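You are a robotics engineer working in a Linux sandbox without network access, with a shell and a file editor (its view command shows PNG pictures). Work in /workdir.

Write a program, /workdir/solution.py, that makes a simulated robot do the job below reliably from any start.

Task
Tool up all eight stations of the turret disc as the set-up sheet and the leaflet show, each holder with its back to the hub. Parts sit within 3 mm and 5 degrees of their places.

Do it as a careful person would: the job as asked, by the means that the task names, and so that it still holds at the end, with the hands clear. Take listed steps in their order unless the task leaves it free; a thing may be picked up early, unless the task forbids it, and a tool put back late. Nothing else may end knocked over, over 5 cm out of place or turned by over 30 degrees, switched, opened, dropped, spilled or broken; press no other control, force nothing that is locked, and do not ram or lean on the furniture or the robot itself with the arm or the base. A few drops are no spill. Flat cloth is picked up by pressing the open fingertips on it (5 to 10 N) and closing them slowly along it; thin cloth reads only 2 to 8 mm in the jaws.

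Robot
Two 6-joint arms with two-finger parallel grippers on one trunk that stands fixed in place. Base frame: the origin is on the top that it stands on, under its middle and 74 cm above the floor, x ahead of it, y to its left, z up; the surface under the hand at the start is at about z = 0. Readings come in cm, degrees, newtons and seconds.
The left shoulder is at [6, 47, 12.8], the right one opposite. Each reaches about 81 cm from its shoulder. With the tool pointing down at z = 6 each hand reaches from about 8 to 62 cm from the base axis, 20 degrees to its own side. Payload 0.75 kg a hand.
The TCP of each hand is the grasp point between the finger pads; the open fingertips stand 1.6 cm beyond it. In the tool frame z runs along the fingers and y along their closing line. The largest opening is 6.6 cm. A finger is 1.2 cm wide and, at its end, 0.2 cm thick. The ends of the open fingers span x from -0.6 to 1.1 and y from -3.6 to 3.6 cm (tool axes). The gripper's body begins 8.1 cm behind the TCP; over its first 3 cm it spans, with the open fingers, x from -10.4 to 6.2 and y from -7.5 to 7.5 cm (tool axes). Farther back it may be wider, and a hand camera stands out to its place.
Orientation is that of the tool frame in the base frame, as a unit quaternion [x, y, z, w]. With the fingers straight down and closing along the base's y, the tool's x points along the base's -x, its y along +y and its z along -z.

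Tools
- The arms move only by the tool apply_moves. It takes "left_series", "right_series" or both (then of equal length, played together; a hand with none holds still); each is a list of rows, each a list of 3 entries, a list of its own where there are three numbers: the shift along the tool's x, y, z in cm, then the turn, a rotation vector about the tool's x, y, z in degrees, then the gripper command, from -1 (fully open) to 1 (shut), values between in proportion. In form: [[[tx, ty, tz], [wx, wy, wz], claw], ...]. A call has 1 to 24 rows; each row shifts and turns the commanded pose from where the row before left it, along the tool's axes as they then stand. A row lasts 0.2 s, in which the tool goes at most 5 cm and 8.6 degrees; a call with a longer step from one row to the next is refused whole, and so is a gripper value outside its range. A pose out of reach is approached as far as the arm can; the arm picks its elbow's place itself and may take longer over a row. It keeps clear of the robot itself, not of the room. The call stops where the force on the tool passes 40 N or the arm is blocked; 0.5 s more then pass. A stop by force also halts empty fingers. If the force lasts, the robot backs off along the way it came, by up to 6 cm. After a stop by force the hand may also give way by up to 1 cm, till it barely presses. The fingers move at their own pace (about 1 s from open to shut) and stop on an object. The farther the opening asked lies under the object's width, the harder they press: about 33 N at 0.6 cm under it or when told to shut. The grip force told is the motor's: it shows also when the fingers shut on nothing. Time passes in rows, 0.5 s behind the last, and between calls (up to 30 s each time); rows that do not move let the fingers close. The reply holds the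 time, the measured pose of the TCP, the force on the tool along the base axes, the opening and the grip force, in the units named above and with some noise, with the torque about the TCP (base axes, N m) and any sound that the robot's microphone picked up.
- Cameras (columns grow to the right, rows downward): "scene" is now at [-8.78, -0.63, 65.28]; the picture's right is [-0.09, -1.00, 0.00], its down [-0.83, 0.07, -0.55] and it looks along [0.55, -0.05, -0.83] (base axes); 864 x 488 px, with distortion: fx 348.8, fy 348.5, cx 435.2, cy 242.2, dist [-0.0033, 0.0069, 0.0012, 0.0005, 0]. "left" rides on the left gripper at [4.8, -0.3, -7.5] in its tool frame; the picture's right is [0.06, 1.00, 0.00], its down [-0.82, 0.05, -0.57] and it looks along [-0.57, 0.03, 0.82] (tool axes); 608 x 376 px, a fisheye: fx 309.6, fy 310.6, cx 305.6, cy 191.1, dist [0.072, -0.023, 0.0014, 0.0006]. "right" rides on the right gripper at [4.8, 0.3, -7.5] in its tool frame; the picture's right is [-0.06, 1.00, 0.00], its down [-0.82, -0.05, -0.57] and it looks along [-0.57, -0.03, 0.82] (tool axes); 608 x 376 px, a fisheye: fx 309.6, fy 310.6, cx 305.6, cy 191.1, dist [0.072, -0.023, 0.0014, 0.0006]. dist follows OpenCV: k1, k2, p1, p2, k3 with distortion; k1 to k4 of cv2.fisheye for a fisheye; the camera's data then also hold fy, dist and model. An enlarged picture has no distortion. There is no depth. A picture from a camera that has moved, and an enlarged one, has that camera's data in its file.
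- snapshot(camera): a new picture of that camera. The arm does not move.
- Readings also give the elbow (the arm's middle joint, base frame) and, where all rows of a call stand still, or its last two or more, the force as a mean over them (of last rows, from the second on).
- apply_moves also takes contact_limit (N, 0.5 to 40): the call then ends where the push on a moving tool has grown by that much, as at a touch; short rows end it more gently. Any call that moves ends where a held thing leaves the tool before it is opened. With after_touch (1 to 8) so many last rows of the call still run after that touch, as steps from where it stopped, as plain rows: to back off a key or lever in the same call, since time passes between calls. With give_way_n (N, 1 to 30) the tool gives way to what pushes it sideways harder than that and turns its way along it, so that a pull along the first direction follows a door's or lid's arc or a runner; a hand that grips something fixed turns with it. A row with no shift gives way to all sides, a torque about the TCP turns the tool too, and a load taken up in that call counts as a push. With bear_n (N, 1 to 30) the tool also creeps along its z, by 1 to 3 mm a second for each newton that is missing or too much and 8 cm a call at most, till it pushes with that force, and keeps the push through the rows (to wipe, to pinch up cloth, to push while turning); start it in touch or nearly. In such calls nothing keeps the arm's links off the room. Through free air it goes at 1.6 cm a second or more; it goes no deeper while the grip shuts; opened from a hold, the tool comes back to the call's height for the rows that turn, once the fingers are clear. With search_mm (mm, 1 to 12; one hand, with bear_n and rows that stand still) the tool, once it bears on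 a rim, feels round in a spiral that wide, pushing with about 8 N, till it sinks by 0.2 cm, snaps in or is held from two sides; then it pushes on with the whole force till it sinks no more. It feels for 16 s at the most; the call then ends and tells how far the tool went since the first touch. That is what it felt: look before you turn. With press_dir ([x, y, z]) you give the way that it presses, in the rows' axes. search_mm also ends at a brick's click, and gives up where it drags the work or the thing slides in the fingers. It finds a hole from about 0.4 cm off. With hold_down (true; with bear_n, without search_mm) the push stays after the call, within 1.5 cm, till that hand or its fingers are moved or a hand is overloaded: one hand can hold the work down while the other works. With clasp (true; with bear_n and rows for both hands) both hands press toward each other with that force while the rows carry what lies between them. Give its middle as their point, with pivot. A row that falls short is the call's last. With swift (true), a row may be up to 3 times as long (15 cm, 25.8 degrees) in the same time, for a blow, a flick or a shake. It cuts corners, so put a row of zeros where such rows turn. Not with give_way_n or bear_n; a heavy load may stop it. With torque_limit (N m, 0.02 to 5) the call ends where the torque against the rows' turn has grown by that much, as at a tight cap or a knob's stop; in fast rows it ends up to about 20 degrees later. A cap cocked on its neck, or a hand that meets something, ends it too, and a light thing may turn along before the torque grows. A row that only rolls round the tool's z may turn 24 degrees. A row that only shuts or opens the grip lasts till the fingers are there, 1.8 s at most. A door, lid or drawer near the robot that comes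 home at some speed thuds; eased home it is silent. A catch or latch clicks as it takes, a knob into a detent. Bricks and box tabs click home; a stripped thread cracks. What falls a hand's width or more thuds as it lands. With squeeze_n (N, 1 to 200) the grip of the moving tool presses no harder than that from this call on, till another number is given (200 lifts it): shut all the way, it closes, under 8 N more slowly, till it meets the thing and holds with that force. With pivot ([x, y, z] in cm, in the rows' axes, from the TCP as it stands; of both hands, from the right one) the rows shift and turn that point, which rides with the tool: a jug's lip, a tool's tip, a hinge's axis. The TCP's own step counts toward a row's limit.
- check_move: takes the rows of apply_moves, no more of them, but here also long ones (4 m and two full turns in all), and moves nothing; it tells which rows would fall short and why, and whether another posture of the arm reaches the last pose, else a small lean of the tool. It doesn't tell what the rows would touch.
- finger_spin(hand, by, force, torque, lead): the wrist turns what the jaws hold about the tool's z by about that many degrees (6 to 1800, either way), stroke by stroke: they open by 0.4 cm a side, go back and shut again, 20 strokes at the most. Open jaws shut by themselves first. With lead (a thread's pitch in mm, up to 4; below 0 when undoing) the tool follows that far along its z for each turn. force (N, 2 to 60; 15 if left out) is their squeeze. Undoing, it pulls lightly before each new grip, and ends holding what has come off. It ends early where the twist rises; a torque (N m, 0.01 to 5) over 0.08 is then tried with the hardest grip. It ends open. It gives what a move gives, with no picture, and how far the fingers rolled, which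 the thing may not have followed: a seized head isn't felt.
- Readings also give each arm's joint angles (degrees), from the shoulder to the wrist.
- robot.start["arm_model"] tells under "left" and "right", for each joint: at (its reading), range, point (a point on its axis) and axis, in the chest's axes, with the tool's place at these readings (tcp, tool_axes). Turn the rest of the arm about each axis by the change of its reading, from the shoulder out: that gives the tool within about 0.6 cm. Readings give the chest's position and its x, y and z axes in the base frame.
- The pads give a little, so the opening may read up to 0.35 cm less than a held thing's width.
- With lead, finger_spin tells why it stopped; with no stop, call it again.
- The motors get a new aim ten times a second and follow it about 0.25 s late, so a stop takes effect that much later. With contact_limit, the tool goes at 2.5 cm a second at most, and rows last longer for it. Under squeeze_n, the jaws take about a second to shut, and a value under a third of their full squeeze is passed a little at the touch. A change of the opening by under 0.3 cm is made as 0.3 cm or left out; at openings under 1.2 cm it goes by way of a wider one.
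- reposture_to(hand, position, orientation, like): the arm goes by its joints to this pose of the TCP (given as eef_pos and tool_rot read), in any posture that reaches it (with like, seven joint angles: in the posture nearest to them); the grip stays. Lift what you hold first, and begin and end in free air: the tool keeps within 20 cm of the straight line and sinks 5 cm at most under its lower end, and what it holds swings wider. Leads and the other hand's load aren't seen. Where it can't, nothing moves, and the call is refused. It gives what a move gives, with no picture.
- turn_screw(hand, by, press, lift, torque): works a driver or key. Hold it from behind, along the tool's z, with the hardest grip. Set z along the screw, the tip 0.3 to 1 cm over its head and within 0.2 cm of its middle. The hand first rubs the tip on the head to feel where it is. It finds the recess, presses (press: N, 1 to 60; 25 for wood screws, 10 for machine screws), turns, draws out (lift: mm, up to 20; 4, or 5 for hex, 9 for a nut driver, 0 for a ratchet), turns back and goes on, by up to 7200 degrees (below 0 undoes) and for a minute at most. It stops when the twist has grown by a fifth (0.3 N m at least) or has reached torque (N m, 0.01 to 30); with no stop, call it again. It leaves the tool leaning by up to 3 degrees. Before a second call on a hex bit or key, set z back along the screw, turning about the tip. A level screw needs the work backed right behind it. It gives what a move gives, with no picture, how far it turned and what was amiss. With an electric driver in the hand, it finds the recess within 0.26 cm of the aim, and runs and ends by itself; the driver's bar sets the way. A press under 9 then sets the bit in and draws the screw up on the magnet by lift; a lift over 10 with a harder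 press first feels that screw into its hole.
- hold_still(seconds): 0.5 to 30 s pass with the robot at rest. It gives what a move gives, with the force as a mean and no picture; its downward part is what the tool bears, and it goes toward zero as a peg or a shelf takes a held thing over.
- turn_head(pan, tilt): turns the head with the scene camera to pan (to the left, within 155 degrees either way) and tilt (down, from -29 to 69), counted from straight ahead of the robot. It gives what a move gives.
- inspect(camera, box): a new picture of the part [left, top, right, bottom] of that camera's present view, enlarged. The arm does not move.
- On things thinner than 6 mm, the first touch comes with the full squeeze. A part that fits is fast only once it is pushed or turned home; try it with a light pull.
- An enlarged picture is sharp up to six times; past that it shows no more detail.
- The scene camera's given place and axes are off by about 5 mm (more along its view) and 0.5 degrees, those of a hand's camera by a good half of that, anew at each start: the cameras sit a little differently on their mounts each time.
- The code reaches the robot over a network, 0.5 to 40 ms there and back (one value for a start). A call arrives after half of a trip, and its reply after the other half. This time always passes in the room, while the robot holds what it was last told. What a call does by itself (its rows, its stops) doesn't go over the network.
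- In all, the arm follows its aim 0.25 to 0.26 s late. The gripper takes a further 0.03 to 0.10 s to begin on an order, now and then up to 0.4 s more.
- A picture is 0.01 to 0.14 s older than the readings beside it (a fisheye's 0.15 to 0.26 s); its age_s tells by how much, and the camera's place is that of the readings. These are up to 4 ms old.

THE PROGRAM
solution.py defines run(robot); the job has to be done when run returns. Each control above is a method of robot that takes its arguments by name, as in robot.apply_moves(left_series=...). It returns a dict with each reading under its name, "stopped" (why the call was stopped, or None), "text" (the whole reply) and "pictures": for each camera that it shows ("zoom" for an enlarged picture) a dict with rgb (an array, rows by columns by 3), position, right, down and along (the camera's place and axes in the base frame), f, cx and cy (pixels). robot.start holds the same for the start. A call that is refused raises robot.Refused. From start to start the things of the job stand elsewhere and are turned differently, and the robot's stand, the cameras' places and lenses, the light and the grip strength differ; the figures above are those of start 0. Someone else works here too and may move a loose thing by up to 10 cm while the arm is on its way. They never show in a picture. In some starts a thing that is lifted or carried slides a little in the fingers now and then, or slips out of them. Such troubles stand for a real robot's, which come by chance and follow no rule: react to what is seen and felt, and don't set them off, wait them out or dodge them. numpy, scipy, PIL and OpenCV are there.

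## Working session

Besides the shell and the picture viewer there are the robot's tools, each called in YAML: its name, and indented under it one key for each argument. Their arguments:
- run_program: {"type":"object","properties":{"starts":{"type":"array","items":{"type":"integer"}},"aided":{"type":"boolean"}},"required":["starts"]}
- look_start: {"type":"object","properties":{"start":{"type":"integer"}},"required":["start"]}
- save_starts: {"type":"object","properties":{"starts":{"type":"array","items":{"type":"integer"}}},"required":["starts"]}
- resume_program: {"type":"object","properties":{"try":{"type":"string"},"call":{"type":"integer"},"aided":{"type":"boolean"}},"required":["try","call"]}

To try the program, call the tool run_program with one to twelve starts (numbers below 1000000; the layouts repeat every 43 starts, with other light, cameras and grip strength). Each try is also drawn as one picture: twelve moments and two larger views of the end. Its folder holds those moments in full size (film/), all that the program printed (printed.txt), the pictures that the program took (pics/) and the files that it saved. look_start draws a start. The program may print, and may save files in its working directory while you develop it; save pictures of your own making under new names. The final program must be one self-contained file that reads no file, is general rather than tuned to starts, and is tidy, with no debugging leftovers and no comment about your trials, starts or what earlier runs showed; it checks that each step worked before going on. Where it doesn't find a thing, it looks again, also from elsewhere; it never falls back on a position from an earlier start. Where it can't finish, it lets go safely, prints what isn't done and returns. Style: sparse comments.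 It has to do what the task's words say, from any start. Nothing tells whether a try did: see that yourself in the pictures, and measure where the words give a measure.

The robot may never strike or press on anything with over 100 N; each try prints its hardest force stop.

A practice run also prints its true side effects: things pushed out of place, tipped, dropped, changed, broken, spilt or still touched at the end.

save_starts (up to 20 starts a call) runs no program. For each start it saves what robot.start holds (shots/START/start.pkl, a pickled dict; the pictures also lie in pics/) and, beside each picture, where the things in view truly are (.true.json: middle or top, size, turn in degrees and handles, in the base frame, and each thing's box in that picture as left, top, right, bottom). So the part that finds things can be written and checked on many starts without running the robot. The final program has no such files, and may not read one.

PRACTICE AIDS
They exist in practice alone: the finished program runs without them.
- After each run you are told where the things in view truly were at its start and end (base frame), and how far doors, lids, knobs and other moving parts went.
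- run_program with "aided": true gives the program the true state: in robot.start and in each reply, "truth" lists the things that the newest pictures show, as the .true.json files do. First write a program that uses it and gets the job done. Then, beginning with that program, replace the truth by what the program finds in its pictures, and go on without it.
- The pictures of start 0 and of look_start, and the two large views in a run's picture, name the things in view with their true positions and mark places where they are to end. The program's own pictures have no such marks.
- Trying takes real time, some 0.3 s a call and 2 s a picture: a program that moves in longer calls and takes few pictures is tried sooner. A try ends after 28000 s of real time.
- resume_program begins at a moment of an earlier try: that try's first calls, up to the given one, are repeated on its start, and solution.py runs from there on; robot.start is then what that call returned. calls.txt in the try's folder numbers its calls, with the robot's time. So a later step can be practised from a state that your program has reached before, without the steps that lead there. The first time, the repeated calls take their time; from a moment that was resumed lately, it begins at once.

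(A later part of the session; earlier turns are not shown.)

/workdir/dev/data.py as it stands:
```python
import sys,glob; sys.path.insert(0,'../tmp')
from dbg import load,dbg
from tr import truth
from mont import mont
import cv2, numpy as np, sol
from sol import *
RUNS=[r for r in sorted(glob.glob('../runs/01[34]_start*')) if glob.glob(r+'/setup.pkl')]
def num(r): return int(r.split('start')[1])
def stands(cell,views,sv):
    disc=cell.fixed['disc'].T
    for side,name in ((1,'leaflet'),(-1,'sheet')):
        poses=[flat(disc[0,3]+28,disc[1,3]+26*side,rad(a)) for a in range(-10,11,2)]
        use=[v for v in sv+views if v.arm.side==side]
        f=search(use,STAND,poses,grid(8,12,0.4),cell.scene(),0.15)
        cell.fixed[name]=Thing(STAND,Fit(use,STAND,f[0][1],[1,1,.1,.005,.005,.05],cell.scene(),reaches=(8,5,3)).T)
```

```bash
cd /workdir && cat src/h_job.py src/z_run.py build.py; cat dev/dbg*.py 2>/dev/null | head -150; ls dev tmp | head -100
```

```text
# ---------------------------------------------------------------- handling the parts

HOLE_SEARCH = [(0, 0), (0, 0), (0.17, 0), (-0.17, 0), (0, 0.17), (0, -0.17), (0.33, 0), (-0.33, 0)]


class Hands:
    """Picks parts up, passes them on and puts them into holes, each time by a close look."""

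    def __init__(self, cell):
        self.cell = cell

    def go(self, arm, T):
        q = arm.solve(T)
        if np.isnan(q[0]) or not self.cell.travel(arm, q):
            arm.failed.append(q)
            raise Trouble(f"the {arm.name} arm finds no way")

    def see_loose(self, arm, part, T):
        """The pose of a part that should be at about T, as this arm sees it."""
        kind, centre = part.kind, move(T, part.shape.mid)
        view = self.cell.look(arm, centre, part.shape.radius + 1.5)
        guesses = [guess for alike in kind.lookalikes for guess in turned(T @ alike, centre, Z, (-8, 0, 8))]
        spread = [0.4] * 3 + [0.1] * 3 if part.arm else [0.4, 0.4, 0.25, 0.04, 0.04, 0.1]
        fit = refit(view, kind.shape, T, guesses, grid(1.2, 1.2, 0.15), spread, self.cell.scene([part]))
        worth = Finder(self.cell, [view], [part]).rated(kind, fit.T).worth
        dbg("  see loose", round(fit.score, 2), fit.count, round(worth, 1), dbg.delta(T, fit.T), dbg.true_near(centre))
        dbg.draw("loose", view, (kind.shape, fit.T))
        return fit.T if fit.score > 0.22 and (worth > 2 or part.arm) else None

    def see_held(self, view, part):
        """Measures how the part sits in the fingers, where it can slide and turn about their closing line."""
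        arm, tool = part.arm, part.arm.tool(view.q)
        T = tool @ inv(arm.grip)
        guesses = [guess for alike in part.kind.lookalikes
                   for guess in turned(T @ alike, tool[:3, 3], tool[:3, 1], range(-32, 33, 4))]
        fit = refit(view, part.shape, T, guesses, grid(1.2, 1.2, 0.15) @ tool[:3, [0, 2, 1]].T,
                    [0.3, 0.1, 0.3, 0.04, 0.12, 0.04], [], tool)
        dbg("  see held", round(fit.score, 2), fit.count, dbg.delta(inv(arm.grip), inv(tool) @ fit.T), round(deg(np.arccos(fit.T[2, 2])), 1), dbg.true_near(move(fit.T, part.shape.mid)))
        dbg.draw("held", view, (part.shape, fit.T))
        if fit.score > 0.2:
            arm.grip = inv(fit.T) @ tool
        part.T = tool @ inv(arm.grip)

    def check_load(self, part):
        arm = part.arm
        self.see_held(self.cell.look(arm, move(arm.tool() @ inv(arm.grip), part.shape.mid), part.shape.radius + 1.5), part)

    def see_place(self, view, goal, place, part):
        """The place as this view shows it, which takes out what is left of the arm's errors there."""
        things, frame = [t for t in self.cell.scene() if isinstance(t, Part)] + [part], shift(place[:3, 3])
        fixture = min((self.cell.fixed[name] for name in FIXTURES), key=lambda t: norm((t.T - place)[:2, 3]))
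        fit = refit(view, fixture.shape, fixture.T, [fixture.T], grid(0.6, 0.6, 0.15), [0.25] * 3 + [0.012] * 3, things, frame)
        seen = fit.T @ inv(fixture.T) if fit.score > 0.25 else pose()
        dbg("  see place", round(fit.score, 2), fit.count, dbg.delta(place, seen @ place))
        dbg.draw("place", view, (fixture.shape, fit.T), (part.shape, part.T))
        for host in self.cell.stacks.get(goal.station, []):
            if host is not part:
                fit = Fit([view], host.shape, seen @ host.T, [0.1, 0.1, 0.08, 0.008, 0.008, 0.04],
                          [t for t in things if t is not host], frame, (9, 6, 4, 3))
                dbg("  see host", round(fit.score, 2), fit.count, dbg.delta(seen @ place, fit.T @ inv(host.T) @ place))
                dbg.draw("host", view, (host.shape, fit.T), (part.shape, part.T))
                if fit.score > 0.25:
                    seen = shift(move(fit.T @ inv(host.T), place[:3, 3]) - move(seen, place[:3, 3])) @ seen
        return seen @ place

    def take(self, part, hold):
        """Closes the hold's hand on the part. False where it lies so differently that the plan is void."""
        arm, giver = hold.arm, part.arm
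        planned = hold.T @ hold.grip
        self.go(arm, planned @ shift(-APPROACH * Z))
        arm.jaws(hold.opening)
        T = self.see_loose(arm, part, hold.T)
        if T is None and not giver:
            part.lose()
        if T is None:
            raise Trouble(f"the {part.kind.name} is not where it was")
        tool = T @ hold.grip
        off = untwist(inv(planned) @ tool)
        if not giver:
            part.T = T
        if norm(off[3:]) > rad(25 if giver else 9) or norm(off[:3]) > (2 if giver else 1):
            return False
        q = arm.solve(tool)
        if np.isnan(q[0]) or not arm.allowed([q]):
            arm.failed.append(arm.solve(planned))
            return False
        arm.glide(tool, -tool[:3, 2], (3.6, 2.6, 1.4, 0.5, 0))
        d = untwist(inv(tool) @ arm.tool())
        arm.jaws(0)
        dbg("  grip", round(hold.width, 2), arm.gap, d[:3], deg(d[3:]), dbg.delta(tool, arm.tool()), arm.force)
        if not -0.55 < arm.gap - hold.width < 0.45:
            self.let_go(arm, hold.opening)
            raise Trouble(f"the {arm.name} hand missed the {part.kind.name}")
        arm.load, arm.grip, arm.width = part, hold.grip @ twist(d * [1, 0, 1, 0, 1, 0]), arm.gap
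        part.arm = arm
        return True

    def let_go(self, arm, opening):
        arm.load = None
        arm.relax()
        arm.jaws(opening)
        T = arm.tool()
        for back in (1.5, APPROACH):
            arm.line(T @ shift(-back * Z), speed=1.5, free=back == APPROACH)
        arm.sync()

    def pick(self, part, hold, way_out):
        arm = hold.arm
        self.cell.park(self.cell.other(arm))
        if self.take(part, hold):
            start = arm.tool()
            if part.T[2, 2] > 0.9 and way_out[2] > 0.99 * LIFT:
                arm.slide(shift(part.kind.depth * Z) @ start, Z, part.T[:3, 3])
            arm.line(shift(way_out) @ start, free=False)
            self.check_load(part)

    def pass_on(self, part, meeting):
        giver, taker = part.arm, meeting.hold.arm
        self.cell.park(taker)
        self.go(giver, giver.tool(meeting.q))
        giver.line(giver.tool(meeting.q))
        giver.relax()
        self.check_load(part)
        off = untwist(inv(meeting.hold.T) @ part.T)
        if norm(off[:3]) < 0.8 and norm(off[3:]) < rad(10) and self.take(part, meeting.hold._replace(T=part.T)):
            taker.relax()
            self.let_go(giver, giver.width + NARROW)
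            self.cell.park(giver)
            self.check_load(part)

    def put(self, part, goal):
        """Puts the part into the best of the goal's places, unless it has shifted too far in the fingers."""
        arm, depth = part.arm, part.kind.depth
        self.cell.park(self.cell.other(arm))
        place = goal.best_for(arm)[1]
        # From the shoulder's side: stretched out and loaded, that joint can sink but hardly rise.
        away = Z + 0.35 * unit((arm.shoulder - place[:3, 3]) * [1, 1, 0])
        self.go(arm, shift(depth * Z + HOVER * away) @ place @ arm.grip)
        for aside in HOLE_SEARCH:
            view = self.cell.look(arm, place[:3, 3] + 2 * Z, 9)
            self.see_held(view, part)
            if goal.as_held(arm, place[None])[0] == np.inf:
                return
            seen = self.see_place(view, goal, place, part)
            across = unit(view.T[:3, 0] * [1, 1, 0])
            seen = shift(aside[0] * np.cross(Z, across) + aside[1] * across) @ seen
            seated, tip = seen @ arm.grip, move(inv(arm.grip), -depth * Z)
            for steps in ((1, 0.65, 0.3, 0), (0.6, 0.3, 0), (0.6, 0.3, 0)):
                if norm(arm.glide(shift((depth + 0.2) * Z) @ seated, away, steps, tip)[:2]) < 0.09:
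                    break
            left = arm.slide(shift(-0.2 * Z) @ seated, -Z, seen[:3, 3]) - 0.2
            dbg("  push", aside, round(left, 2))
            if left < 0.5:
                break
            arm.slide(shift((depth + 0.3) * Z) @ seated, Z, seen[:3, 3])
            arm.line(shift(depth * Z + HOVER * away) @ seated, free=False)
        else:
            raise Trouble(f"the {part.kind.name} does not go into its hole")
        part.arm, part.T = None, place
        self.let_go(arm, arm.width + NARROW)
        self.check_seat(self.cell.look(arm, place[:3, 3] + 2 * Z, 9), part, goal, place)

    def check_seat(self, view, part, goal, place):
        seen = self.see_place(view, goal, place, part)
        fit = refit(view, part.shape, seen, [seen], np.outer(np.arange(0, 3, 0.1), Z), [0.06, 0.06, 0.3, 0.015, 0.015, 0.1],
                    self.cell.scene([part]), seen)
        off = untwist(inv(seen) @ fit.T)
        dbg("  seat", round(fit.score, 2), fit.count, off[:3], deg(off[3:]), dbg.true_near(part.centre))
        dbg.draw("seat", view, (part.shape, fit.T))
        if goal.station:
            part.station = goal.station
            self.cell.stacks[goal.station].append(part)


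# ---------------------------------------------------------------- the job

class Job:
    def __init__(self, robot):
        self.cell = Cell(robot)
        self.planner, self.hands = Planner(self.cell), Hands(self.cell)

    def find(self, views, centre, spans):
        lost = [part for part in self.cell.parts if part.T is None]
        for match in Finder(self.cell, views).parts([part.kind for part in lost], centre, spans):
            part = min((p for p in lost if p.kind is match.kind and p.T is None),
                       key=lambda p: norm(p.last_seen - match.T[:3, 3]))
            part.T = match.T
            dbg("found", match.kind.name, round(match.worth), describe(match.kind, match.T))

    def search(self, centre, spans):
        """Takes new views of that part of the table and looks for the lost parts in them."""
        cell, views = self.cell, []
        spots = cell.table_spots()
        spots = spots[(np.abs(spots - centre)[:, :2] <= spans).all(1)]
        cell.unknown = [Thing(block(-spans[0], spans[0], -spans[1], spans[1], 0, 8), shift(centre * [1, 1, 0]))]
        try:
            for arm in cell.arms:
                own = spots[spots[:, 1] * arm.side >= 0] if abs(centre[1]) < 8 else spots[:len(spots) * (centre[1] * arm.side > 0)]
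                if len(own):
                    cell.park(cell.other(arm))
                    arm.jaws(1.0)
                    cell.survey(arm, own, views)
        finally:
            cell.unknown = []
        self.find(views, centre, spans)

    def find_lost(self):
        for part in self.cell.parts:
            if part.T is None and part.last_seen.any():
                self.search(part.last_seen, (14, 14))
        if any(part.T is None for part in self.cell.parts):
            self.search(*self.cell.table_area())

    def next_step(self):
        for kind, numbers in STEPS:
            empty = [n for n in numbers if not any(part.kind is kind for part in self.cell.stacks[n])]
            if empty:
                return kind, empty
        return None

    def deliver(self, kind, numbers):
        parts = [part for part in self.cell.parts if part.kind is kind and not part.station and part.T is not None]
        if not parts:
            raise Trouble(f"no {kind.name} was found")
        part, number = self.planner.choose(parts, {number: self.cell.seat(number) for number in numbers})
        goal = Goal(self.cell, part, self.cell.seat(number), number)
        for _ in range(10):
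            plan = self.planner.plan(part, self.planner.picks(part), goal)
            dbg("PLAN", kind.name, number, describe(kind, part.T), dbg.plan(plan))
            if plan.first is None:
                raise Trouble(f"there is no way to bring the {kind.name} to station {number}")
            if not part.arm:
                self.hands.pick(part, plan.first, self.planner.way_out(part))
            elif plan.meeting:
                self.hands.pass_on(part, plan.meeting)
            else:
                self.hands.put(part, plan.goal)
            if part.station:
                return
        raise Trouble(f"the {kind.name} did not get to station {number}")

    def recover(self):
        for arm in self.cell.arms:
            part = arm.load
            arm.send(arm.aim[None].repeat(3, 0))
            if part and arm.gap < min(arm.width - 0.6, 0.6):
                part.T, part.arm, arm.load = arm.tool() @ inv(arm.grip), None, None
                part.lose()
            elif part:
                arm.width = arm.gap
                self.hands.check_load(part)

    def run(self):
        self.find(self.cell.set_up(), *self.cell.table_area())
        dbg.dump("setup", self.cell)
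        troubles = 0
        while self.next_step() and troubles < 8:
            try:
                if not any(arm.load for arm in self.cell.arms):
                    self.find_lost()
                self.deliver(*self.next_step())
            except Trouble as trouble:
                dbg("TROUBLE", trouble)
                troubles += 1
                self.recover()
        for arm in self.cell.arms:
            self.cell.park(arm)
        print("left:", self.next_step() and self.next_step()[0].name, "troubles", troubles)


def run(robot):
    cv2.setNumThreads(1)
    Job(robot).run()
import glob,re,sys
src=''.join(open(f).read() for f in sorted(glob.glob('/workdir/src/*.py')))
if 'final' in sys.argv:
    out=[l for l in src.split('\n') if not re.match(r'\s*dbg[.(]',l)]
    open('/workdir/solution.py','w').write('\n'.join(out)); compile('\n'.join(out),'solution','exec')
else:
    open('/workdir/dev/sol.py','w').write(src.replace('import itertools\n','import itertools; from dbg import dbg\n',1))
    if 'lib' not in sys.argv: open('/workdir/solution.py','w').write('''import os,sys,shutil; os.environ['OPENBLAS_NUM_THREADS']='1'; sys.path.insert(0,'/workdir/dev')
import sol
from dbg import dbg,Spy
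def run(robot):
    shutil.copy(sol.__file__,'sol_used.py'); robot=Spy(robot); dbg.open(robot)
    try: sol.run(robot)
    finally: dbg.close()
''')
"""Development logging; stripped from the final program."""
import re, pickle, time, os, copy, glob
import numpy as np
np.set_printoptions(precision=2, suppress=True, linewidth=200)
class Dbg:
    def __init__(s): s.f=None; s.rec=[]; s.robot=None; s.n=0; s.t=0; s.quiet=True; s.truth=None
    def open(s,robot):
        s.f=open('log.txt','w'); s.robot=robot; s.quiet=False; s.w0=time.time()
    def __call__(s,*a):
        if s.f: print(f'[{s.t:4.0f} c{s.n} p{s.pics}]',*a,file=s.f,flush=True)
        elif not s.quiet: print(*a)
    pics=0
    def data(s,*a):
        if s.f: s.rec.append(copy.deepcopy(a))
    def view(s,v,picture):
        v.index=s.pics; v.truth=s.truth
    def true(s,*names):
        return [(t['centre'],t['yaw']) for t in s.things() if t['name'] in names]
    def things(s):
        t=s.truth or []
        return t['things'] if isinstance(t,dict) else t
    def true_near(s,c):
        T=[t for t in s.things() if t['name'] not in('leaflet','set-up sheet')]
        if not T: return ''
        t=min(T,key=lambda t:np.linalg.norm(np.array(t['centre'])-c)); return f"true {t['name'][:5]} {t['centre']} y{t['yaw']} t{t['tilt']}"
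    def delta(s,A,B):
        import sol
        d=sol.untwist(sol.inv(A)@B); R=A[:3,:3]
        return f"d{(R@d[:3]).round(2)}{np.degrees(R@d[3:]).round(1)}"
    def plan(s,p):
        import sol
        def h(x):
            if x.T is None: return x.arm.name
            t=x.T@x.grip; return f"{x.arm.name} w{x.width:.1f} lean{np.degrees(np.arccos(-t[2,2])):.0f} c{x.cost:.1f}"
        if p.first is None: return 'NONE'
        return f"cost {p.cost:.1f} {h(p.first)}"+(f" > {h(p.meeting.hold)}" if p.meeting else '' if p.goal.station else ' PARK')
    def draw(s,label,view,*items):
        if not s.f: return
        import cv2
        k=400/view.size.max(); im=cv2.resize(view.rgb[:,:,::-1],None,fx=k,fy=k,interpolation=cv2.INTER_AREA)
        for (shape,T),c in zip(items,((0,255,0),(0,255,255),(255,0,255))):
            for p in view.edges(shape,T)[1]: cv2.circle(im,tuple(int(x) for x in ((p+.5)*k-.5).round()),0,c,-1)
        os.makedirs('ov',exist_ok=True); cv2.imwrite(f'ov/{view.index:03d}_{label}.png',im)
        s.rec.append(('view',label,view.index,view.arm.name,view.q,view.gap,view.T,view.f,view.centre,view.grain,[T for _,T in items]))
    def dump(s,name,*obj):
        if not s.f: return
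        class P(pickle.Pickler):
            def persistent_id(self,o):
                if o is s.robot: return 'robot'
                if isinstance(o,np.ndarray) and o.ndim==3 and o.size>200000: return 'big'
                return None
        with open(name+'.pkl','wb') as f: P(f).dump(obj)
    def close(s):
        import resource
        pickle.dump(s.rec,open('rec.pkl','wb')); u=resource.getrusage(0)
        s('end: wall',round(time.time()-s.w0),'cpu',round(u.ru_utime+u.ru_stime),'MB',u.ru_maxrss//1024)
dbg=Dbg()
class Spy:
    def __init__(s,r): s._r=r; s.start=r.start; s.Refused=r.Refused
    def __getattr__(s,name):
        if name[0]=='_': raise AttributeError(name)
        def call(**kw):
            r=getattr(s._r,name)(**kw); dbg.n+=1; dbg.t=r.get('time_s',dbg.t)
            for l in r['text'].split('\n'):
                if l.strip() and not re.match(r'(left|right)[_ ](eef|tool_rot|wrist|moment|finger|grasp|joint|elbow|mean)|time_s|chest|head pan',l) and name not in('inspect','check_move'): dbg('      NOTE',name,l[:300])
            if r['pictures']: dbg.pics+=1; dbg.truth=r.get('truth')
            return r
        return call
def load(run,name):
    import cv2, sol
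    class U(pickle.Unpickler):
        def persistent_load(self,i): return None
    obj=U(open(f'{run}/{name}.pkl','rb')).load(); files=sorted(glob.glob(f"{run}/pics/*zoom.png"),key=lambda f:int(f.split("/")[-1].split("_")[0]))
    def fix(o):
        if isinstance(o,sol.View):
            o.rgb=cv2.imread(files[o.index-1])[:,:,::-1].copy()
            o.__dict__.setdefault('grain',1)
            for k in [k for k,v in o.__dict__.items() if v is None and k!='truth']: del o.__dict__[k]
        elif isinstance(o,(list,tuple)):
            for x in o: fix(x)
    fix(obj); return obj
dev:
__pycache__
armerr.py
ba.py
basic.py
calfit.py
data.py
dbg.py
geo_fix.py
geo_fix2.py
geo_parts.py
kin.py
replay.py
show.py
sol.py
t_bore.py
t_col.py
t_col2.py
t_det.py
t_dr.py
t_dr2.py
t_fol.py
t_glob.py
t_held.py
t_k.py
t_k2.py
t_k3.py
t_k4.py
t_o.py
t_plan.py
t_prof.py
t_sat.py
t_sat2.py
t_seat.py
t_self.py
t_st2.py
t_stand.py
t_why.py
t_why2.py
t_why3.py
vis.py

tmp:
G2.pkl
a.png
b.png
cal7.pkl
cams7.pkl
d1.txt
e1.py
e2.py
ed.py
m.png
m0.png
m1.png
m2.png
mont.py
o.png
pl1.txt
pl2.txt
sheets.py
src_before_glide
tr.py
why.txt
why2.txt
```

```bash
cd /workdir && ls runs | tail -8; ls runs/027_start30; grep 'PLAN\|TROUBLE\|STOP\|push\|seat\|grip\|see ' runs/027_start30/log.txt | tail -45 | cut -c1-230; cat dev/replay.py dev/t_o.py dev/t_plan.py tmp/ed.py tmp/mont.py
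```

```text
022_start0
023_start0
023_start30
024_start30
025_start30
026_start0
027_start30
027_start5
calls.txt
film
film.png
log.txt
ov
pics
printed.txt
rec.pkl
setup.pkl
sol_used.py
solution.py
[ 703 c547 p76]   see host 0.68 34 d[-0.03 -0.01 -0.  ][-0.   0.   0.4]
[ 714 c558 p76]   push (0, 0) -0.02
[ 720 c564 p77]   see place 0.79 82 d[ 0.11 -0.01  0.14][ 0.1 -0.   0. ]
[ 720 c564 p77]   see host 0.71 71 d[ 0.    0.03 -0.04][-0. -0. -0.]
[ 720 c564 p77]   seat 0.76 89 [0.03 0.01 0.06] [-0.05  0.11 -0.  ] true brass [25.2, 11.9, 9.9] y61.0 t0
[ 720 c564 p77] PLAN gold drill 2 at [ 25.3 -29.1   4.3], leaning 0, turned -0 cost 0.2 right w1.2 lean15 c0.1
[ 728 c568 p78]   see loose 0.6 29 4.0 d[-0.28 -0.03  0.  ][-0.2  0.9  8. ] true gold  [25.5, -29.0, 4.3] y-90.0 t0
[ 735 c575 p78]   grip 1.2 1.06 [ 0.04  0.03 -0.01] [-0.2  -0.06 -0.21] d[-0.03  0.05 -0.07][ 0.3 -0.1  0. ] [ 0.5  -1.    2.4   0.14 -0.19  0.  ]
[ 743 c583 p79]   see held 0.39 17 d[-0.02 -0.05 -0.01][ 0.6 -0.8  0.2] 0.3 true gold  [25.4, -28.9, 8.9] y-90.0 t1
[ 743 c583 p79] PLAN gold drill 2 at [ 24.9 -29.1   8.8], leaning 0, turned 113 cost 0.1 right
[ 747 c586 p80]   see held 0.43 19 d[-0.06 -0.02 -0.04][ 0.4 -1.   0.1] 0.7 true gold  [24.8, -2.5, 17.7] y-173.0 t1
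[ 747 c586 p80]   see place 0.82 132 d[0.04 0.   0.06][-0. -0. -0.]
[ 747 c586 p80]   see host 0.75 37 d[ 0.   -0.03 -0.  ][-0.   0.  -0.1]
[ 747 c586 p80]   see host 0.73 47 d[0.02 0.06 0.  ][ 0. -0.  0.]
[ 760 c598 p80]   push (0, 0) -0.18
[ 766 c604 p81]   see place 0.83 137 d[0.05 0.03 0.04][-0. -0. -0.]
[ 766 c604 p81]   see host 0.71 57 d[ 0.06  0.   -0.01][ 0.  -0.  -0.4]
[ 766 c604 p81]   see host 0.7 68 d[-0.03 -0.02  0.01][-0. -0. -0.]
[ 766 c604 p81]   seat 0.43 23 [-0.  0. -0.] [-0. -0. -0.] true gold  [25.2, -1.9, 11.5] y-172.0 t0
[ 766 c604 p81] PLAN reamer 8 at [ 32.3 -29.1   6.1], leaning 0, turned 0 cost 0.5 right w1.2 lean30 c0.2
[ 779 c609 p82]   see loose 0.6 40 5.9 d[-0.2  -0.02 -0.03][-0.   0.7 -0. ] true long  [32.5, -29.0, 6.2] y-90.0 t0
[ 785 c616 p82]   grip 1.2 1.1 [-0.02  0.01 -0.  ] [0.35 0.15 0.  ] d[-0.06 -0.02 -0.05][ 0.2 -0.   0.4] [-1.2  -1.5   2.9   0.1  -0.02  0.07]
[ 792 c623 p83]   see held 0.27 27 d[-2.11 -0.   -1.8 ][  0.1 -20.2   0.1] 21.3 true long  [32.4, -29.2, 10.7] y-90.0 t1
[ 792 c623 p83] PLAN reamer 8 at [ 30.3 -29.4  11. ], leaning 21, turned -90 cost 0.7 right
[ 802 c627 p84]   see held 0.43 27 d[-0.    0.    0.04][-0.   0.2 -0.1] 0.3 true long  [24.1, 12.9, 19.4] y30.0 t21
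[ 802 c627 p84]   see place 0.86 21 d[ 0.14 -0.    0.01][-0. -0. -0.]
[ 802 c627 p84]   see host 0.0 0 d[ 0. -0.  0.][ 0.  0. -0.]
[ 802 c627 p84]   see host 0.87 9 d[0.01 0.01 0.  ][-0.  0.  0.]
[ 816 c640 p84]   push (0, 0) -0.16
[ 822 c646 p85]   see place 0.88 21 d[0.08 0.01 0.01][ 0.   0.  -0.1]
[ 822 c646 p85]   see host 0.8 34 d[ 0.03  0.02 -0.  ][-0.1 -0.1  0.5]
[ 822 c646 p85]   see host 0.81 58 d[0.01 0.03 0.  ][-0. -0.  0.]
[ 822 c646 p85]   seat 0.09 81 [ 0. -0. -0.] [0.   0.01 0.  ] true brass [25.2, 11.9, 9.9] y61.0 t0
[ 822 c646 p85] PLAN black drill 5 at [ 32.3 -35.1   5.6], leaning 0, turned 0 cost 0.5 right w2.0 lean30 c0.2
[ 830 c650 p86]   see loose 0.58 43 9.4 d[-0.03  0.02 -0.03][0.1 0.1 0. ] true thick [32.5, -35.0, 5.7] y-90.0 t0
[ 837 c657 p86]   grip 2.0 1.8 [-0.04  0.02  0.05] [ 0.05  0.01 -0.03] d[-0.01  0.1  -0.14][-0.1 -0.1 -0.1] [ 3.6   0.5   4.2  -0.02  0.02  0.04]
[ 843 c663 p87]   see held 0.42 42 d[-1.95 -0.   -0.08][  0.3 -16.3   0.1] 16.7 true thick [32.4, -35.0, 10.3] y-90.0 t1
[ 843 c663 p87] PLAN black drill 5 at [ 33.1 -35.5   9.2], leaning 17, turned 60 cost 0.5 right
[ 848 c666 p88]   see held 0.42 43 d[ 0.01 -0.04 -0.03][0.4 0.2 0.4] 0.2 true thick [41.3, 5.2, 18.7] y-151.0 t16
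[ 848 c666 p88]   see place 0.74 41 d[ 0.09 -0.01  0.05][ 0.1 -0.  -0.1]
[ 848 c666 p88]   see host 0.61 19 d[0. 0. 0.][-0.   0.  -0.1]
[ 866 c678 p88]   push (0, 0) -1.72
[ 872 c684 p89]   see place 0.78 93 d[ 0.06 -0.02  0.07][-0.  -0.1 -0. ]
[ 872 c684 p89]   see host 0.47 82 d[-0.01 -0.04 -0.01][-0.   0.  -0.5]
[ 872 c684 p89]   seat 0.26 83 [ 0.03  0.   -0.02] [0.02 0.51 0.  ] true thick [41.0, 5.1, 11.6] y-180.0 t91
from data import *
import pickle
def views(run,labels):
    run='../runs/'+run; cell,=load(run,'setup'); files=sorted(glob.glob(f"{run}/pics/*zoom.png"),key=lambda f:int(f.split("/")[-1].split("_")[0]))
    for r in pickle.load(open(run+'/rec.pkl','rb')):
        if r[0]=='view' and r[1] in labels:
            _,label,index,name,q,gap,T,f,c,grain,Ts=r[:11]; arm=cell.arms[name=='right']; arm.gap=gap
            v=View(dict(rgb=cv2.imread(files[index-1])[:,:,::-1].copy(),f=f,cx=c[0],cy=c[1]),arm,q,10); v.grain=grain; v.index=index; v.label=label
            v.kinds=r[11] if len(r)>11 else None
            yield cell,v,Ts
def overlay(v,*items,size=400):
    k=size/v.size.max(); im=cv2.resize(v.rgb[:,:,::-1],None,fx=k,fy=k,interpolation=cv2.INTER_AREA)
    for (shape,T),c in zip(items,((0,255,0),(0,255,255),(255,0,255))):
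        for p in v.edges(shape,T)[1]: cv2.circle(im,tuple(int(x) for x in ((p+.5)*k-.5).round()),1,c,-1)
    cv2.putText(im,str(v.index),(3,14),0,0.5,(0,255,255),1)
    return im
from replay import *
import sys,sol
run,kind,label=sys.argv[1:4]; idx=list(map(int,sys.argv[4:])); sh=getattr(sol,kind); sh=getattr(sh,'shape',sh)
ims=[overlay(v,(sh,Ts[0]),size=560) for c,v,Ts in views(run,(label,)) if v.index in idx]
h=max(i.shape[0] for i in ims); cv2.imwrite('../tmp/o.png',np.hstack([np.pad(i,((0,h-len(i)),(0,0),(0,0))) for i in ims]))
from data import *
import time,pickle
import os; SIDE=int(os.environ.get("SIDE",1))
OFF={'black':[2,0,0.15],'silver':[.4,0,.37],'red':[0,0,-.5],'brass':[0,0,-.65]}
class FakeRobot:
    start=pickle.load(open('../shots/0/start.pkl','rb'))
def world(n):
    tr=truth(n); cell=Cell(FakeRobot); cell.unknown=[]; cell.parts=[]
    ream=[t for t in tr if t['name']=='long reamer'][0]['centre']; d=np.array([ream[0]-0.5,ream[1]+34])
    cell.fixed['disc']=Thing(DISC,flat(*d,0)); cell.fixed['holder rack']=Thing(HOLDER_RACK,flat(*(d+[-2,29]),0)); cell.fixed['tool rack']=Thing(TOOL_RACK,flat(*(d+[-3,-31]),0))
    cell.fixed['leaflet']=Thing(STAND,flat(d[0]+25,d[1]+24,0))
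    cell.walls=[Thing(WALL,flat(0,d[1]+y,0)) for y in (-91,91)]
    for t in tr:
        k=t['name'].split()[0]; c=np.array(t['centre']); yaw=rad(t['yaw']); tilt=t['tilt']
        if t['name'] in('leaflet','set-up sheet'): cell.fixed[t['name']]=Thing(STAND,flat(*c[:2],yaw+np.pi/2))
        elif k in OFF:
            kind={'black':BLACK,'silver':SILVER,'red':STOPPER,'brass':SLEEVE}[k]
            if k=='black' and tilt==90: R=rx(np.pi/2*SIDE*(1 if int(c[0]*10)%2 else -1)) if c[2]<3 else ry(-np.pi/2)
            elif tilt==159: R=ry(rad(21))@rx(np.pi)
            else: R=ry(rad(tilt))
            T=pose(rz(yaw)@R,c)@shift(-np.array(OFF[k]))
            low=move(T,kind.shape.skin)[:,2].min()
            cell.parts.append(Part(kind,shift(max(0,-low)*Z)@T))
        elif k in('gold','long','thick'):
            kind={'gold':GOLD_DRILL,'long':REAMER,'thick':BLACK_DRILL}[k]; cell.parts.append(Part(kind,shift([*c[:2],0.4+kind.depth])))
    return cell
def desc(h): 
    return f"{h.arm.name[0]}{h.width:.1f}"
if __name__=='__main__':
  dbg.quiet='v' not in sys.argv
  for n in [int(a) for a in sys.argv[1:] if a!='v']:
    cell=world(n); pl=Planner(cell); t0=time.time(); stacks={k:[] for k in range(1,9)}; out=[]
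    for kind,numbers in STEPS:
        numbers=list(numbers)
        while numbers:
            parts=[p for p in cell.parts if p.kind is kind and not p.station]
            if not parts: break
            seats={k:(stacks[k][-1].T@stacks[k][-1].kind.mouth if stacks[k] else cell.fixed['disc'].T@station(k)) for k in numbers}
            part,k=pl.choose(parts,seats); plan=pl.plan(part,pl.picks(part),Goal(cell,part,seats[k],k))
            s=f"{k}:{plan.cost:.0f}"+(f"({desc(plan.first)}>{desc(plan.meeting.hold)})" if plan.meeting else 'P' if plan.goal and not plan.goal.station else '')
            if plan.cost>=100: s+=f"!!{part.centre.round()}n{len(pl.picks(part))}"
            out.append(s); part.T=seats[k]; part.station=k; stacks[k].append(part); numbers.remove(k)
        out.append('|')
    print(n,cell.fixed['disc'].T[:2,3].round(),f'{time.time()-t0:.0f}s',*out,flush=True)
def sub(path, old, new, count=1):
    path='/workdir/src/'+path
    s=open(path).read(); assert s.count(old)>=1, (path, old[:60]); assert count!=1 or s.count(old)==1,(path,old[:60],s.count(old))
    open(path,'w').write(s.replace(old,new))
def between(path, a, b, new):
    path='/workdir/src/'+path
    s=open(path).read(); i=s.index(a); j=s.index(b,i) if b else len(s); open(path,'w').write(s[:i]+new+s[j:])
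import cv2, numpy as np, sys
def mont(files, out, cols=2, scale=1.0, label=True):
    ims=[cv2.imread(f) if isinstance(f,str) else f for f in files]
    ims=[cv2.resize(i,None,fx=scale,fy=scale,interpolation=cv2.INTER_AREA if scale<1 else cv2.INTER_CUBIC) for i in ims]
    h=max(i.shape[0] for i in ims); w=max(i.shape[1] for i in ims)
    rows=(len(ims)+cols-1)//cols
    m=np.zeros((rows*h,cols*w,3),np.uint8)
    for k,i in enumerate(ims):
        m[(k//cols)*h:(k//cols)*h+i.shape[0],(k%cols)*w:(k%cols)*w+i.shape[1]]=i
        if label and isinstance(files[k],str): cv2.putText(m,files[k].split('/')[-1][:-4],((k%cols)*w+3,(k//cols)*h+14),0,0.45,(0,255,255),1)
    cv2.imwrite(out,m)
if __name__=='__main__':
    mont(sys.argv[4:],sys.argv[1],int(sys.argv[2]),float(sys.argv[3]))
```

View /workdir/start0/pics/000_scene.png

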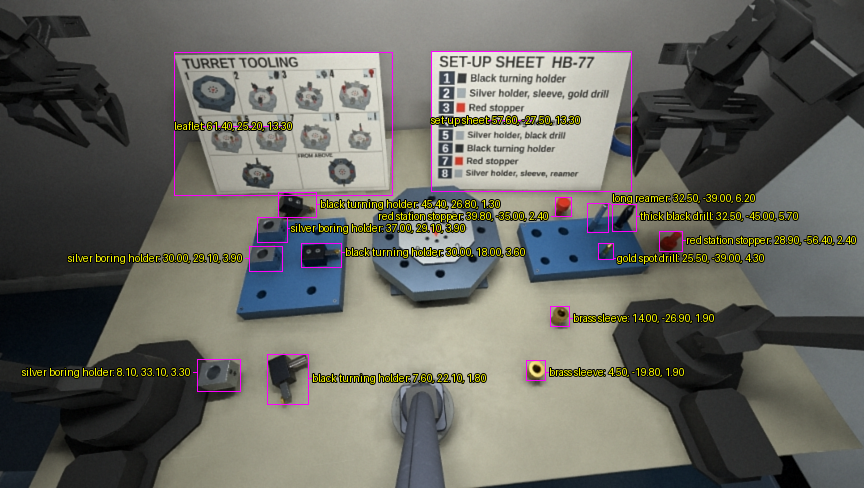

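```bash
cd /workdir && ls runs/027_start30/ov | tail -32 | tr '\n' ' '; python3 tmp/mont.py tmp/m.png 4 0.9 runs/027_start30/ov/{078_loose,079_held,080_held,081_seat,082_loose,083_held,086_loose,087_held}.png
```

```text
074_loose.png 075_held.png 076_held.png 076_host.png 076_place.png 077_host.png 077_place.png 077_seat.png 078_loose.png 079_held.png 080_held.png 080_host.png 080_place.png 081_host.png 081_place.png 081_seat.png 082_loose.png 083_held.png 084_held.png 084_host.png 084_place.png 085_host.png 085_place.png 085_seat.png 086_loose.png 087_held.png 088_held.png 088_host.png 088_place.png 089_host.png 089_place.png 089_seat.png 
```

View /workdir/tmp/m.png

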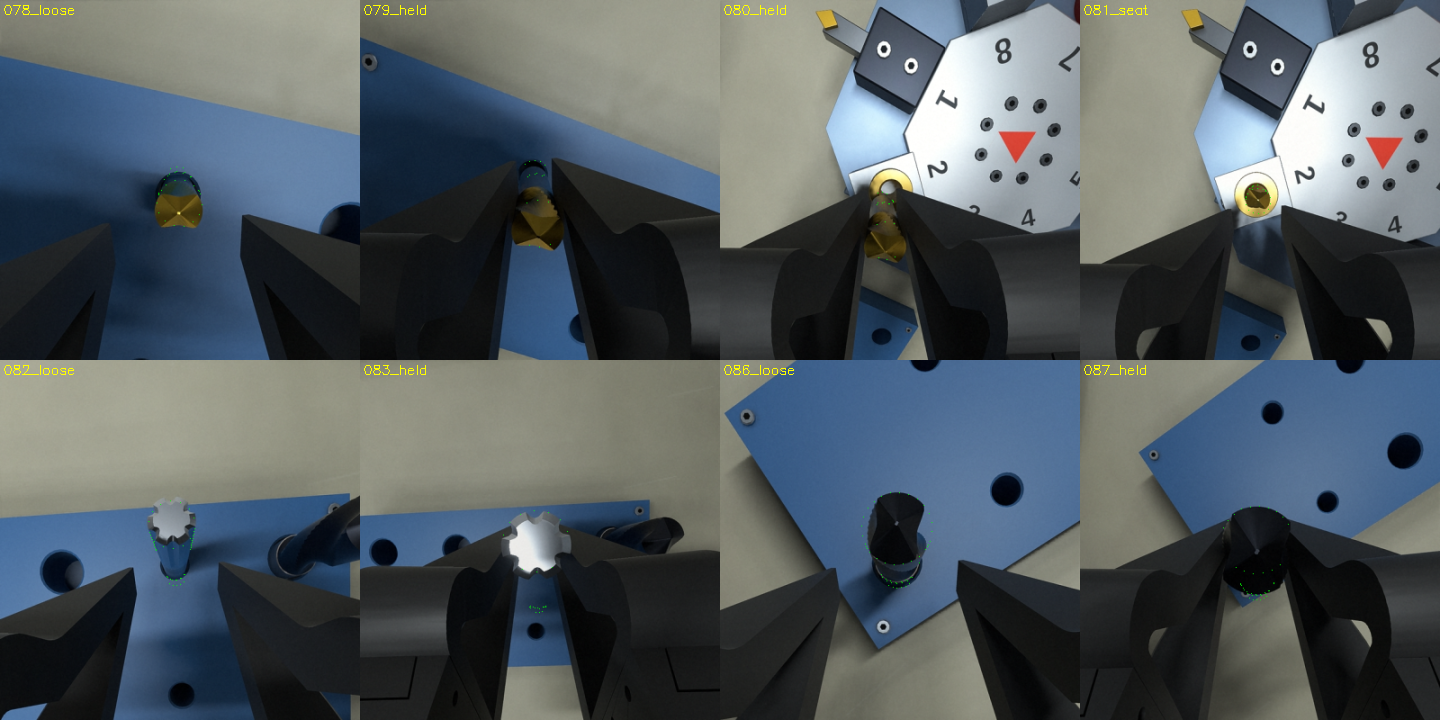

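```bash
cd /workdir && cat tmp/pl1.txt tmp/pl2.txt | cut -c1-150; grep 'PLAN\|TROUBLE\|STOP\|push\|seat\|grip\|see ' runs/027_start5/log.txt | tail -22 | cut -c1-230
```

```text
6 [ 37. -10.] 91s 4:4 1:5(l1.6>r3.6) 6:7(l1.6>r3.6) | 8:1 2:6P 5:7P | 3:1 7:2 | 2:2 8:2 | 2:0 | 8:0 | 5:0 |
8 [ 37. -10.] 84s 4:4 1:5(l3.6>r1.2) 6:5(l1.6>r3.6) | 8:1 2:7P 5:8P | 3:1 7:2 | 8:2 2:3 | 2:0 | 8:0 | 5:0 |
11 [ 37. -10.] 92s 4:4 6:7(l3.0>r3.6) 1:7(l3.6>r1.2) | 8:1 2:6P 5:8P | 7:2 3:100!![ 22. -13.   2.]n0 | 8:2 2:2 | 2:0 | 8:0 | 5:0 |
1 [37.  0.] 17s 1:1 4:5(l1.6>r3.6) 6:6(l3.0>r3.6) | 8:1 2:3 5:3 | 3:1 7:3 | 2:2 8:2 | 2:0 | 8:0 | 5:0 |
3 [37. -5.] 16s 1:2 4:2 6:8(l1.6>r3.6) | 8:1 2:3 5:4 | 3:1 7:2 | 2:2 8:2 | 2:0 | 8:0 | 5:0 |
5 [37.  0.] 24s 6:2 1:5(l1.6>r3.6) 4:5(l1.6>r3.6) | 8:1 5:3 2:3 | 3:1 7:3 | 2:2 8:2 | 2:0 | 8:0 | 5:0 |
7 [37.  0.] 15s 1:1 6:2 4:7(l1.6>r3.6) | 8:0 5:3 2:3 | 3:1 7:3 | 2:2 8:4 | 2:0 | 8:0 | 5:0 |
9 [32.  5.] 16s 1:1 6:6(l3.0>r3.6) 4:7(l4.4>r3.6) | 8:1 5:2 2:3 | 3:2 7:4 | 2:2 8:3 | 2:0 | 8:0 | 5:1 |
11 [ 37. -10.] 20s 4:4 6:6(l3.0>r3.6) 1:7(l3.6>r1.2) | 8:1 2:100!![35. 24.  4.]n89 5:100!![50.  9.  3.]n20 | 7:2 3:100!![ 22. -13.   2.]n0 | 8:2 2:2 |
13 [32. 10.] 13s 1:1 6:1 4:2 | 8:0 2:0 5:1 | 3:2 7:3 | 2:2 8:4 | 2:0 | 8:2 | 5:1 |
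15 [37.  5.] 18s 1:1 6:1 4:2 | 2:0 8:1 5:2 | 3:1 7:100!![ 25. -36.   2.]n24 | 2:2 8:3 | 2:0 | 8:1 | 5:1 |
17 [32.  5.] 17s 6:1 4:6(l1.2>r3.6) 1:9(l4.4>r3.6) | 5:1 8:1 2:1 | 3:1 7:3 | 2:2 8:3 | 2:0 | 8:0 | 5:1 |
19 [32. 10.] 16s 1:1 6:14(l1.6>r4.4) 4:100!![13. 14.  2.]n0 | 5:1 8:2 2:100!![ 6. 33.  3.]n0 | 3:2 7:3 | 2:2 8:5 | 2:0 | 8:2 | 5:1 |
21 [37. 10.] 17s 1:1 6:1 4:11(l1.6>r1.2) | 2:0 8:0 5:1 | 3:2 7:5(r1.6>l3.0) | 2:2 8:100!![49.  0.  2.]n0 | 2:0 | 8:1 | 5:2 |
23 [32.  5.] 18s 1:1 6:1 4:2 | 2:0 5:1 8:1 | 3:1 7:100!![17.  8.  2.]n0 | 2:2 8:3 | 2:0 | 8:0 | 5:1 |
25 [37. 10.] 16s 1:1 6:1 4:4 | 8:0 5:1 2:1 | 3:2 7:2 | 8:2 2:2 | 2:0 | 8:1 | 5:2 |
27 [32. -5.] 17s 1:2 6:2 4:6(l3.0>r3.6) | 8:0 5:3 2:4 | 7:2 3:3 | 2:2 8:2 | 2:0 | 8:0 | 5:0 |
29 [37. 10.] 17s 6:1 1:1 4:2 | 2:1 5:1 8:2 | 3:2 7:100!![ 51. -23.   2.]n27 | 2:2 8:3 | 2:0 | 8:1 | 5:2 |
31 [32.  0.] 15s 6:1 1:100!![ 5. 30.  2.]n0 4:100!![33. 16.  1.]n0 | 8:0 2:2 5:2 | 3:1 7:3 | 8:2 2:2 | 2:0 | 8:0 | 5:0 |
33 [37. -5.] 18s 1:1 4:2 6:7(l1.2>r3.6) | 8:0 2:3 5:4 | 3:1 7:2 | 2:2 8:2 | 2:0 | 8:0 | 5:0 |
35 [37.  0.] 17s 6:2 4:5(l1.6>r3.6) 1:7(l1.6>r3.6) | 8:1 2:3 5:3 | 3:1 7:3 | 2:2 8:2 | 2:0 | 8:0 | 5:0 |
37 [37.  0.] 15s 1:1 6:2 4:3 | 8:0 2:3 5:3 | 3:2 7:3 | 2:2 8:3 | 2:0 | 8:0 | 5:0 |
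39 [32. -5.] 25s 6:2 4:2 1:5(l1.6>r3.6) | 8:0 2:4 5:10(l3.6>r1.6) | 3:1 | 2:2 8:2 | 2:0 | 8:0 | 5:0 |
41 [32.  5.] 16s 1:1 6:1 4:7(l1.6>r3.6) | 8:0 2:1 5:1 | 3:1 7:4 | 2:2 8:7 | 2:0 | 8:0 | 5:1 |
[ 439 c317 p60] TROUBLE the black holder is not where it was
[ 440 c319 p61]   see held 0.35 115 d[ 0.  0. -0.][ 0. -0.  0.] 46.7 true black [23.5, 0.1, 14.0] y-22.0 t47
[ 441 c320 p61] PLAN black holder 4 at [24.   0.2 14.4], leaning 47, turned -1 cost 5.5 left > right w3.6 lean47 c0.2
[ 448 c327 p62]   see held 0.36 115 d[-0.  0. -0.][ 0.  -0.1 -0. ] 47.0 true black [23.5, 0.1, 13.8] y-22.0 t47
[ 455 c332 p63]   see loose 0.18 195 1.2 d[-0.12 -0.75 -0.04][ 0.9 -0.1 -8.2] true black [23.5, 0.1, 13.9] y-22.0 t47
[ 455 c332 p63] TROUBLE the black holder is not where it was
[ 456 c334 p64]   see held 0.36 115 d[ 0.  0. -0.][-0.  -0.1  0. ] 46.9 true black [23.5, 0.1, 13.9] y-22.0 t47
[ 458 c335 p64] PLAN black holder 4 at [23.9  0.1 14.4], leaning 47, turned -1 cost 5.5 left > right w3.6 lean47 c0.2
[ 467 c343 p65]   see held 0.35 113 d[-0.  0. -0.][ 0.  -0.2 -0. ] 46.9 true black [23.6, 0.1, 13.9] y-22.0 t47
[ 474 c348 p66]   see loose 0.2 192 1.6 d[-0.15 -0.8   0.02][-0.6  0.9 -8.3] true black [23.5, 0.1, 13.9] y-22.0 t47
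[ 474 c348 p66] TROUBLE the black holder is not where it was
[ 476 c350 p67]   see held 0.35 112 d[ 0.01 -0.   -0.  ][ 0.1 -0.3  0.1] 47.2 true black [23.5, 0.1, 13.9] y-22.0 t47
[ 477 c351 p67] PLAN black holder 4 at [23.9  0.2 14.4], leaning 47, turned -1 cost 5.5 left > right w3.6 lean47 c0.2
[ 486 c359 p68]   see held 0.35 109 d[0.01 0.   0.  ][-0.  -0.2  0. ] 47.2 true black [23.6, 0.1, 14.1] y-22.0 t47
[ 493 c364 p69]   see loose 0.18 161 -0.6 d[-0.03 -1.33 -0.02][-0.1  0.3  1.6] true black [23.6, 0.1, 14.1] y-22.0 t47
[ 493 c364 p69] TROUBLE the black holder is not where it was
[ 494 c366 p70]   see held 0.35 108 d[0.01 0.   0.  ][-0.  -0.2  0. ] 47.3 true black [23.6, 0.1, 14.1] y-22.0 t47
[ 496 c367 p70] PLAN black holder 4 at [24.   0.1 14.6], leaning 47, turned -1 cost 5.4 left > right w3.6 lean48 c0.2
[ 505 c375 p71]   see held 0.34 119 d[0.01 0.01 0.07][-0.2  2.  -0.3] 46.0 true black [23.5, 0.2, 13.9] y-22.0 t47
[ 512 c380 p72]   see loose 0.21 189 1.9 d[-0.2  -0.81 -0.04][-2.  -0.3 -7.8] true black [23.5, 0.2, 13.9] y-22.0 t47
[ 512 c380 p72] TROUBLE the black holder is not where it was
[ 513 c382 p73]   see held 0.34 120 d[-0.  0. -0.][-0.   0.1  0. ] 45.9 true black [23.5, 0.2, 13.9] y-22.0 t48
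```

```bash
cd /workdir && grep 'PLAN\|TROUBLE\|STOP\|push\|seat\|grip\|see \|glide' runs/027_start5/log.txt | grep -A22 'PLAN black holder 4' | head -26 | cut -c1-230; cat dev/t_glob.py
```

```text
[ 334 c236 p47] PLAN black holder 4 at [32.3 51.6  1.6], leaning 89, turned 126 cost 6.3 left w1.6 lean2 c1.3 > right w3.6 lean58 c0.0
[ 349 c244 p48]   see loose 0.7 161 31.9 d[-0.02 -0.07  0.02][ 1.4  1.6 -0.2] true black [31.8, 52.1, 1.8] y126.0 t90
[ 350 c246 p48]    glide 3.6 [-0.09  0.06 -0.03] [ 0.06 -0.02 -0.01]
[ 351 c247 p48]    glide 2.6 [-0.01 -0.04 -0.02] [0.15 0.02 0.01]
[ 352 c248 p48]    glide 1.4 [-0.04  0.04  0.02] [-0.16  0.25  0.05]
[ 353 c249 p48]    glide 0.5 [-0.04 -0.01  0.04] [-0.06 -0.09 -0.3 ]
[ 354 c250 p48]    glide 0 [ 0.03 -0.01 -0.04] [ 0.   -0.07 -0.23]
[ 356 c251 p48]   grip 1.6 1.56 [0.02 0.03 0.04] [-0.03  0.05  0.23] d[-0.01 -0.01 -0.14][-0.1  0.2 -0.2] [-2.3  -1.1   3.6   0.01 -0.11  0.03]
[ 358 c253 p49]   see held 0.53 154 d[-0.61  0.1   1.31][ -1.9 -26.8  -0.9] 116.8 true black [31.6, 51.9, 5.3] y131.0 t117
[ 358 c253 p49] PLAN black holder 4 at [31.9 51.3  4.7], leaning 117, turned 127 cost 5.1 left > right w3.6 lean76 c0.2
[ 370 c259 p50]   see held 0.52 157 d[ 0.01  0.05 -0.  ][-0.9  0.2 -0.6] 75.6 true black [17.9, -2.8, 13.7] y8.0 t75
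[ 375 c263 p51]   see loose 0.23 152 4.7 d[0.16 1.16 0.08][-1.  -0.5 -0.2] true black [17.9, -2.9, 13.8] y8.0 t75
[ 377 c265 p51]    glide 3.6 [ 0.07 -0.03  0.04] [ 0.08  0.37 -0.07]
[ 378 c266 p51]    glide 2.6 [ 0.87 -0.29  0.16] [ 0.38 -0.11 -1.14]
[ 380 c267 p51]    glide 1.4 [ 1.05 -0.09  0.57] [ 0.96 -0.15 -1.97]
[ 381 c268 p51]    glide 0.5 [ 1.6  -0.39  0.32] [ 0.63  0.38 -2.47]
[ 383 c269 p51]    glide 0 [ 2.05 -0.59  0.19] [ 0.39  0.15 -2.94]
[ 389 c270 p51]   grip 3.56 4.56 [-1.54  0.76 -1.27] [-1.83 -2.2   0.79] d[ 2.03 -0.62 -0.06][-0.3  0.4 -2.8] [  3.2  -22.3    7.6    0.44   0.19   0.33]
[ 395 c275 p51] TROUBLE the right hand missed the black holder
[ 396 c277 p52]   see held 0.31 145 d[ 0.14  0.04 -1.02][-0.  26.7  0.9] 52.5 true black [17.7, -2.9, 13.4] y-17.0 t56
[ 397 c278 p52] PLAN black holder 4 at [18.1 -2.9 13.6], leaning 52, turned 10 cost 5.6 left > right w3.6 lean43 c0.2
[ 405 c285 p53]   see held 0.32 148 d[ 0.02 -0.02  0.12][0.3 1.4 0.3] 40.9 true black [23.6, 0.2, 13.9] y-22.0 t46
[ 410 c289 p54]   see loose 0.21 171 -0.1 d[ 1.2  -1.24  0.04][ 1.7 -1.8 -0.4] true black [23.6, 0.2, 14.0] y-22.0 t46
[ 410 c289 p54] TROUBLE the black holder is not where it was
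[ 412 c291 p55]   see held 0.32 148 d[-0.   -0.   -0.01][ 0.  -0.1  0. ] 40.9 true black [23.6, 0.2, 14.0] y-22.0 t46
[ 413 c292 p55] PLAN black holder 4 at [24.  -0.  14.4], leaning 41, turned -1 cost 5.7 left > right w3.6 lean41 c0.2
from replay import *
import sys,sol
run,kind=sys.argv[1:3]; idx=list(map(int,sys.argv[3:])); sh=getattr(sol,kind).shape; rng=np.random.default_rng(0)
for c,v,Ts in views(run,('held',)):
    if v.index not in idx: continue
    tool=v.arm.tool(v.q); T=Ts[0]; mid=move(T,sh.mid); fr=pose(tool[:3,:3],mid); R=[]
    for k in range(150):
        S=fr@twist(rng.normal(size=6)*[.15,.03,.15,.005,.08,.005])@inv(fr)@T
        g=Fit([v],sh,S,[0.3,0.1,0.3,0.04,0.12,0.04],[],fr,(8,5,3,3)); d=untwist(inv(tool)@g.T@inv(T)@tool); R.append((g.worth,g.score,g.count,deg(d[4]),*(move(inv(tool)@g.T,-2.86*Z)-move(inv(tool)@T,-2.86*Z)),deg(d[3]),deg(d[5])))
    R=np.array(sorted(R,reverse=True)); seen=[]; print(v.index)
    for r in R:
        if all(abs(r[3]-s)>0.8 for s in seen): seen.append(r[3]); print('  ',r.round(2))
        if len(seen)==5: break
```

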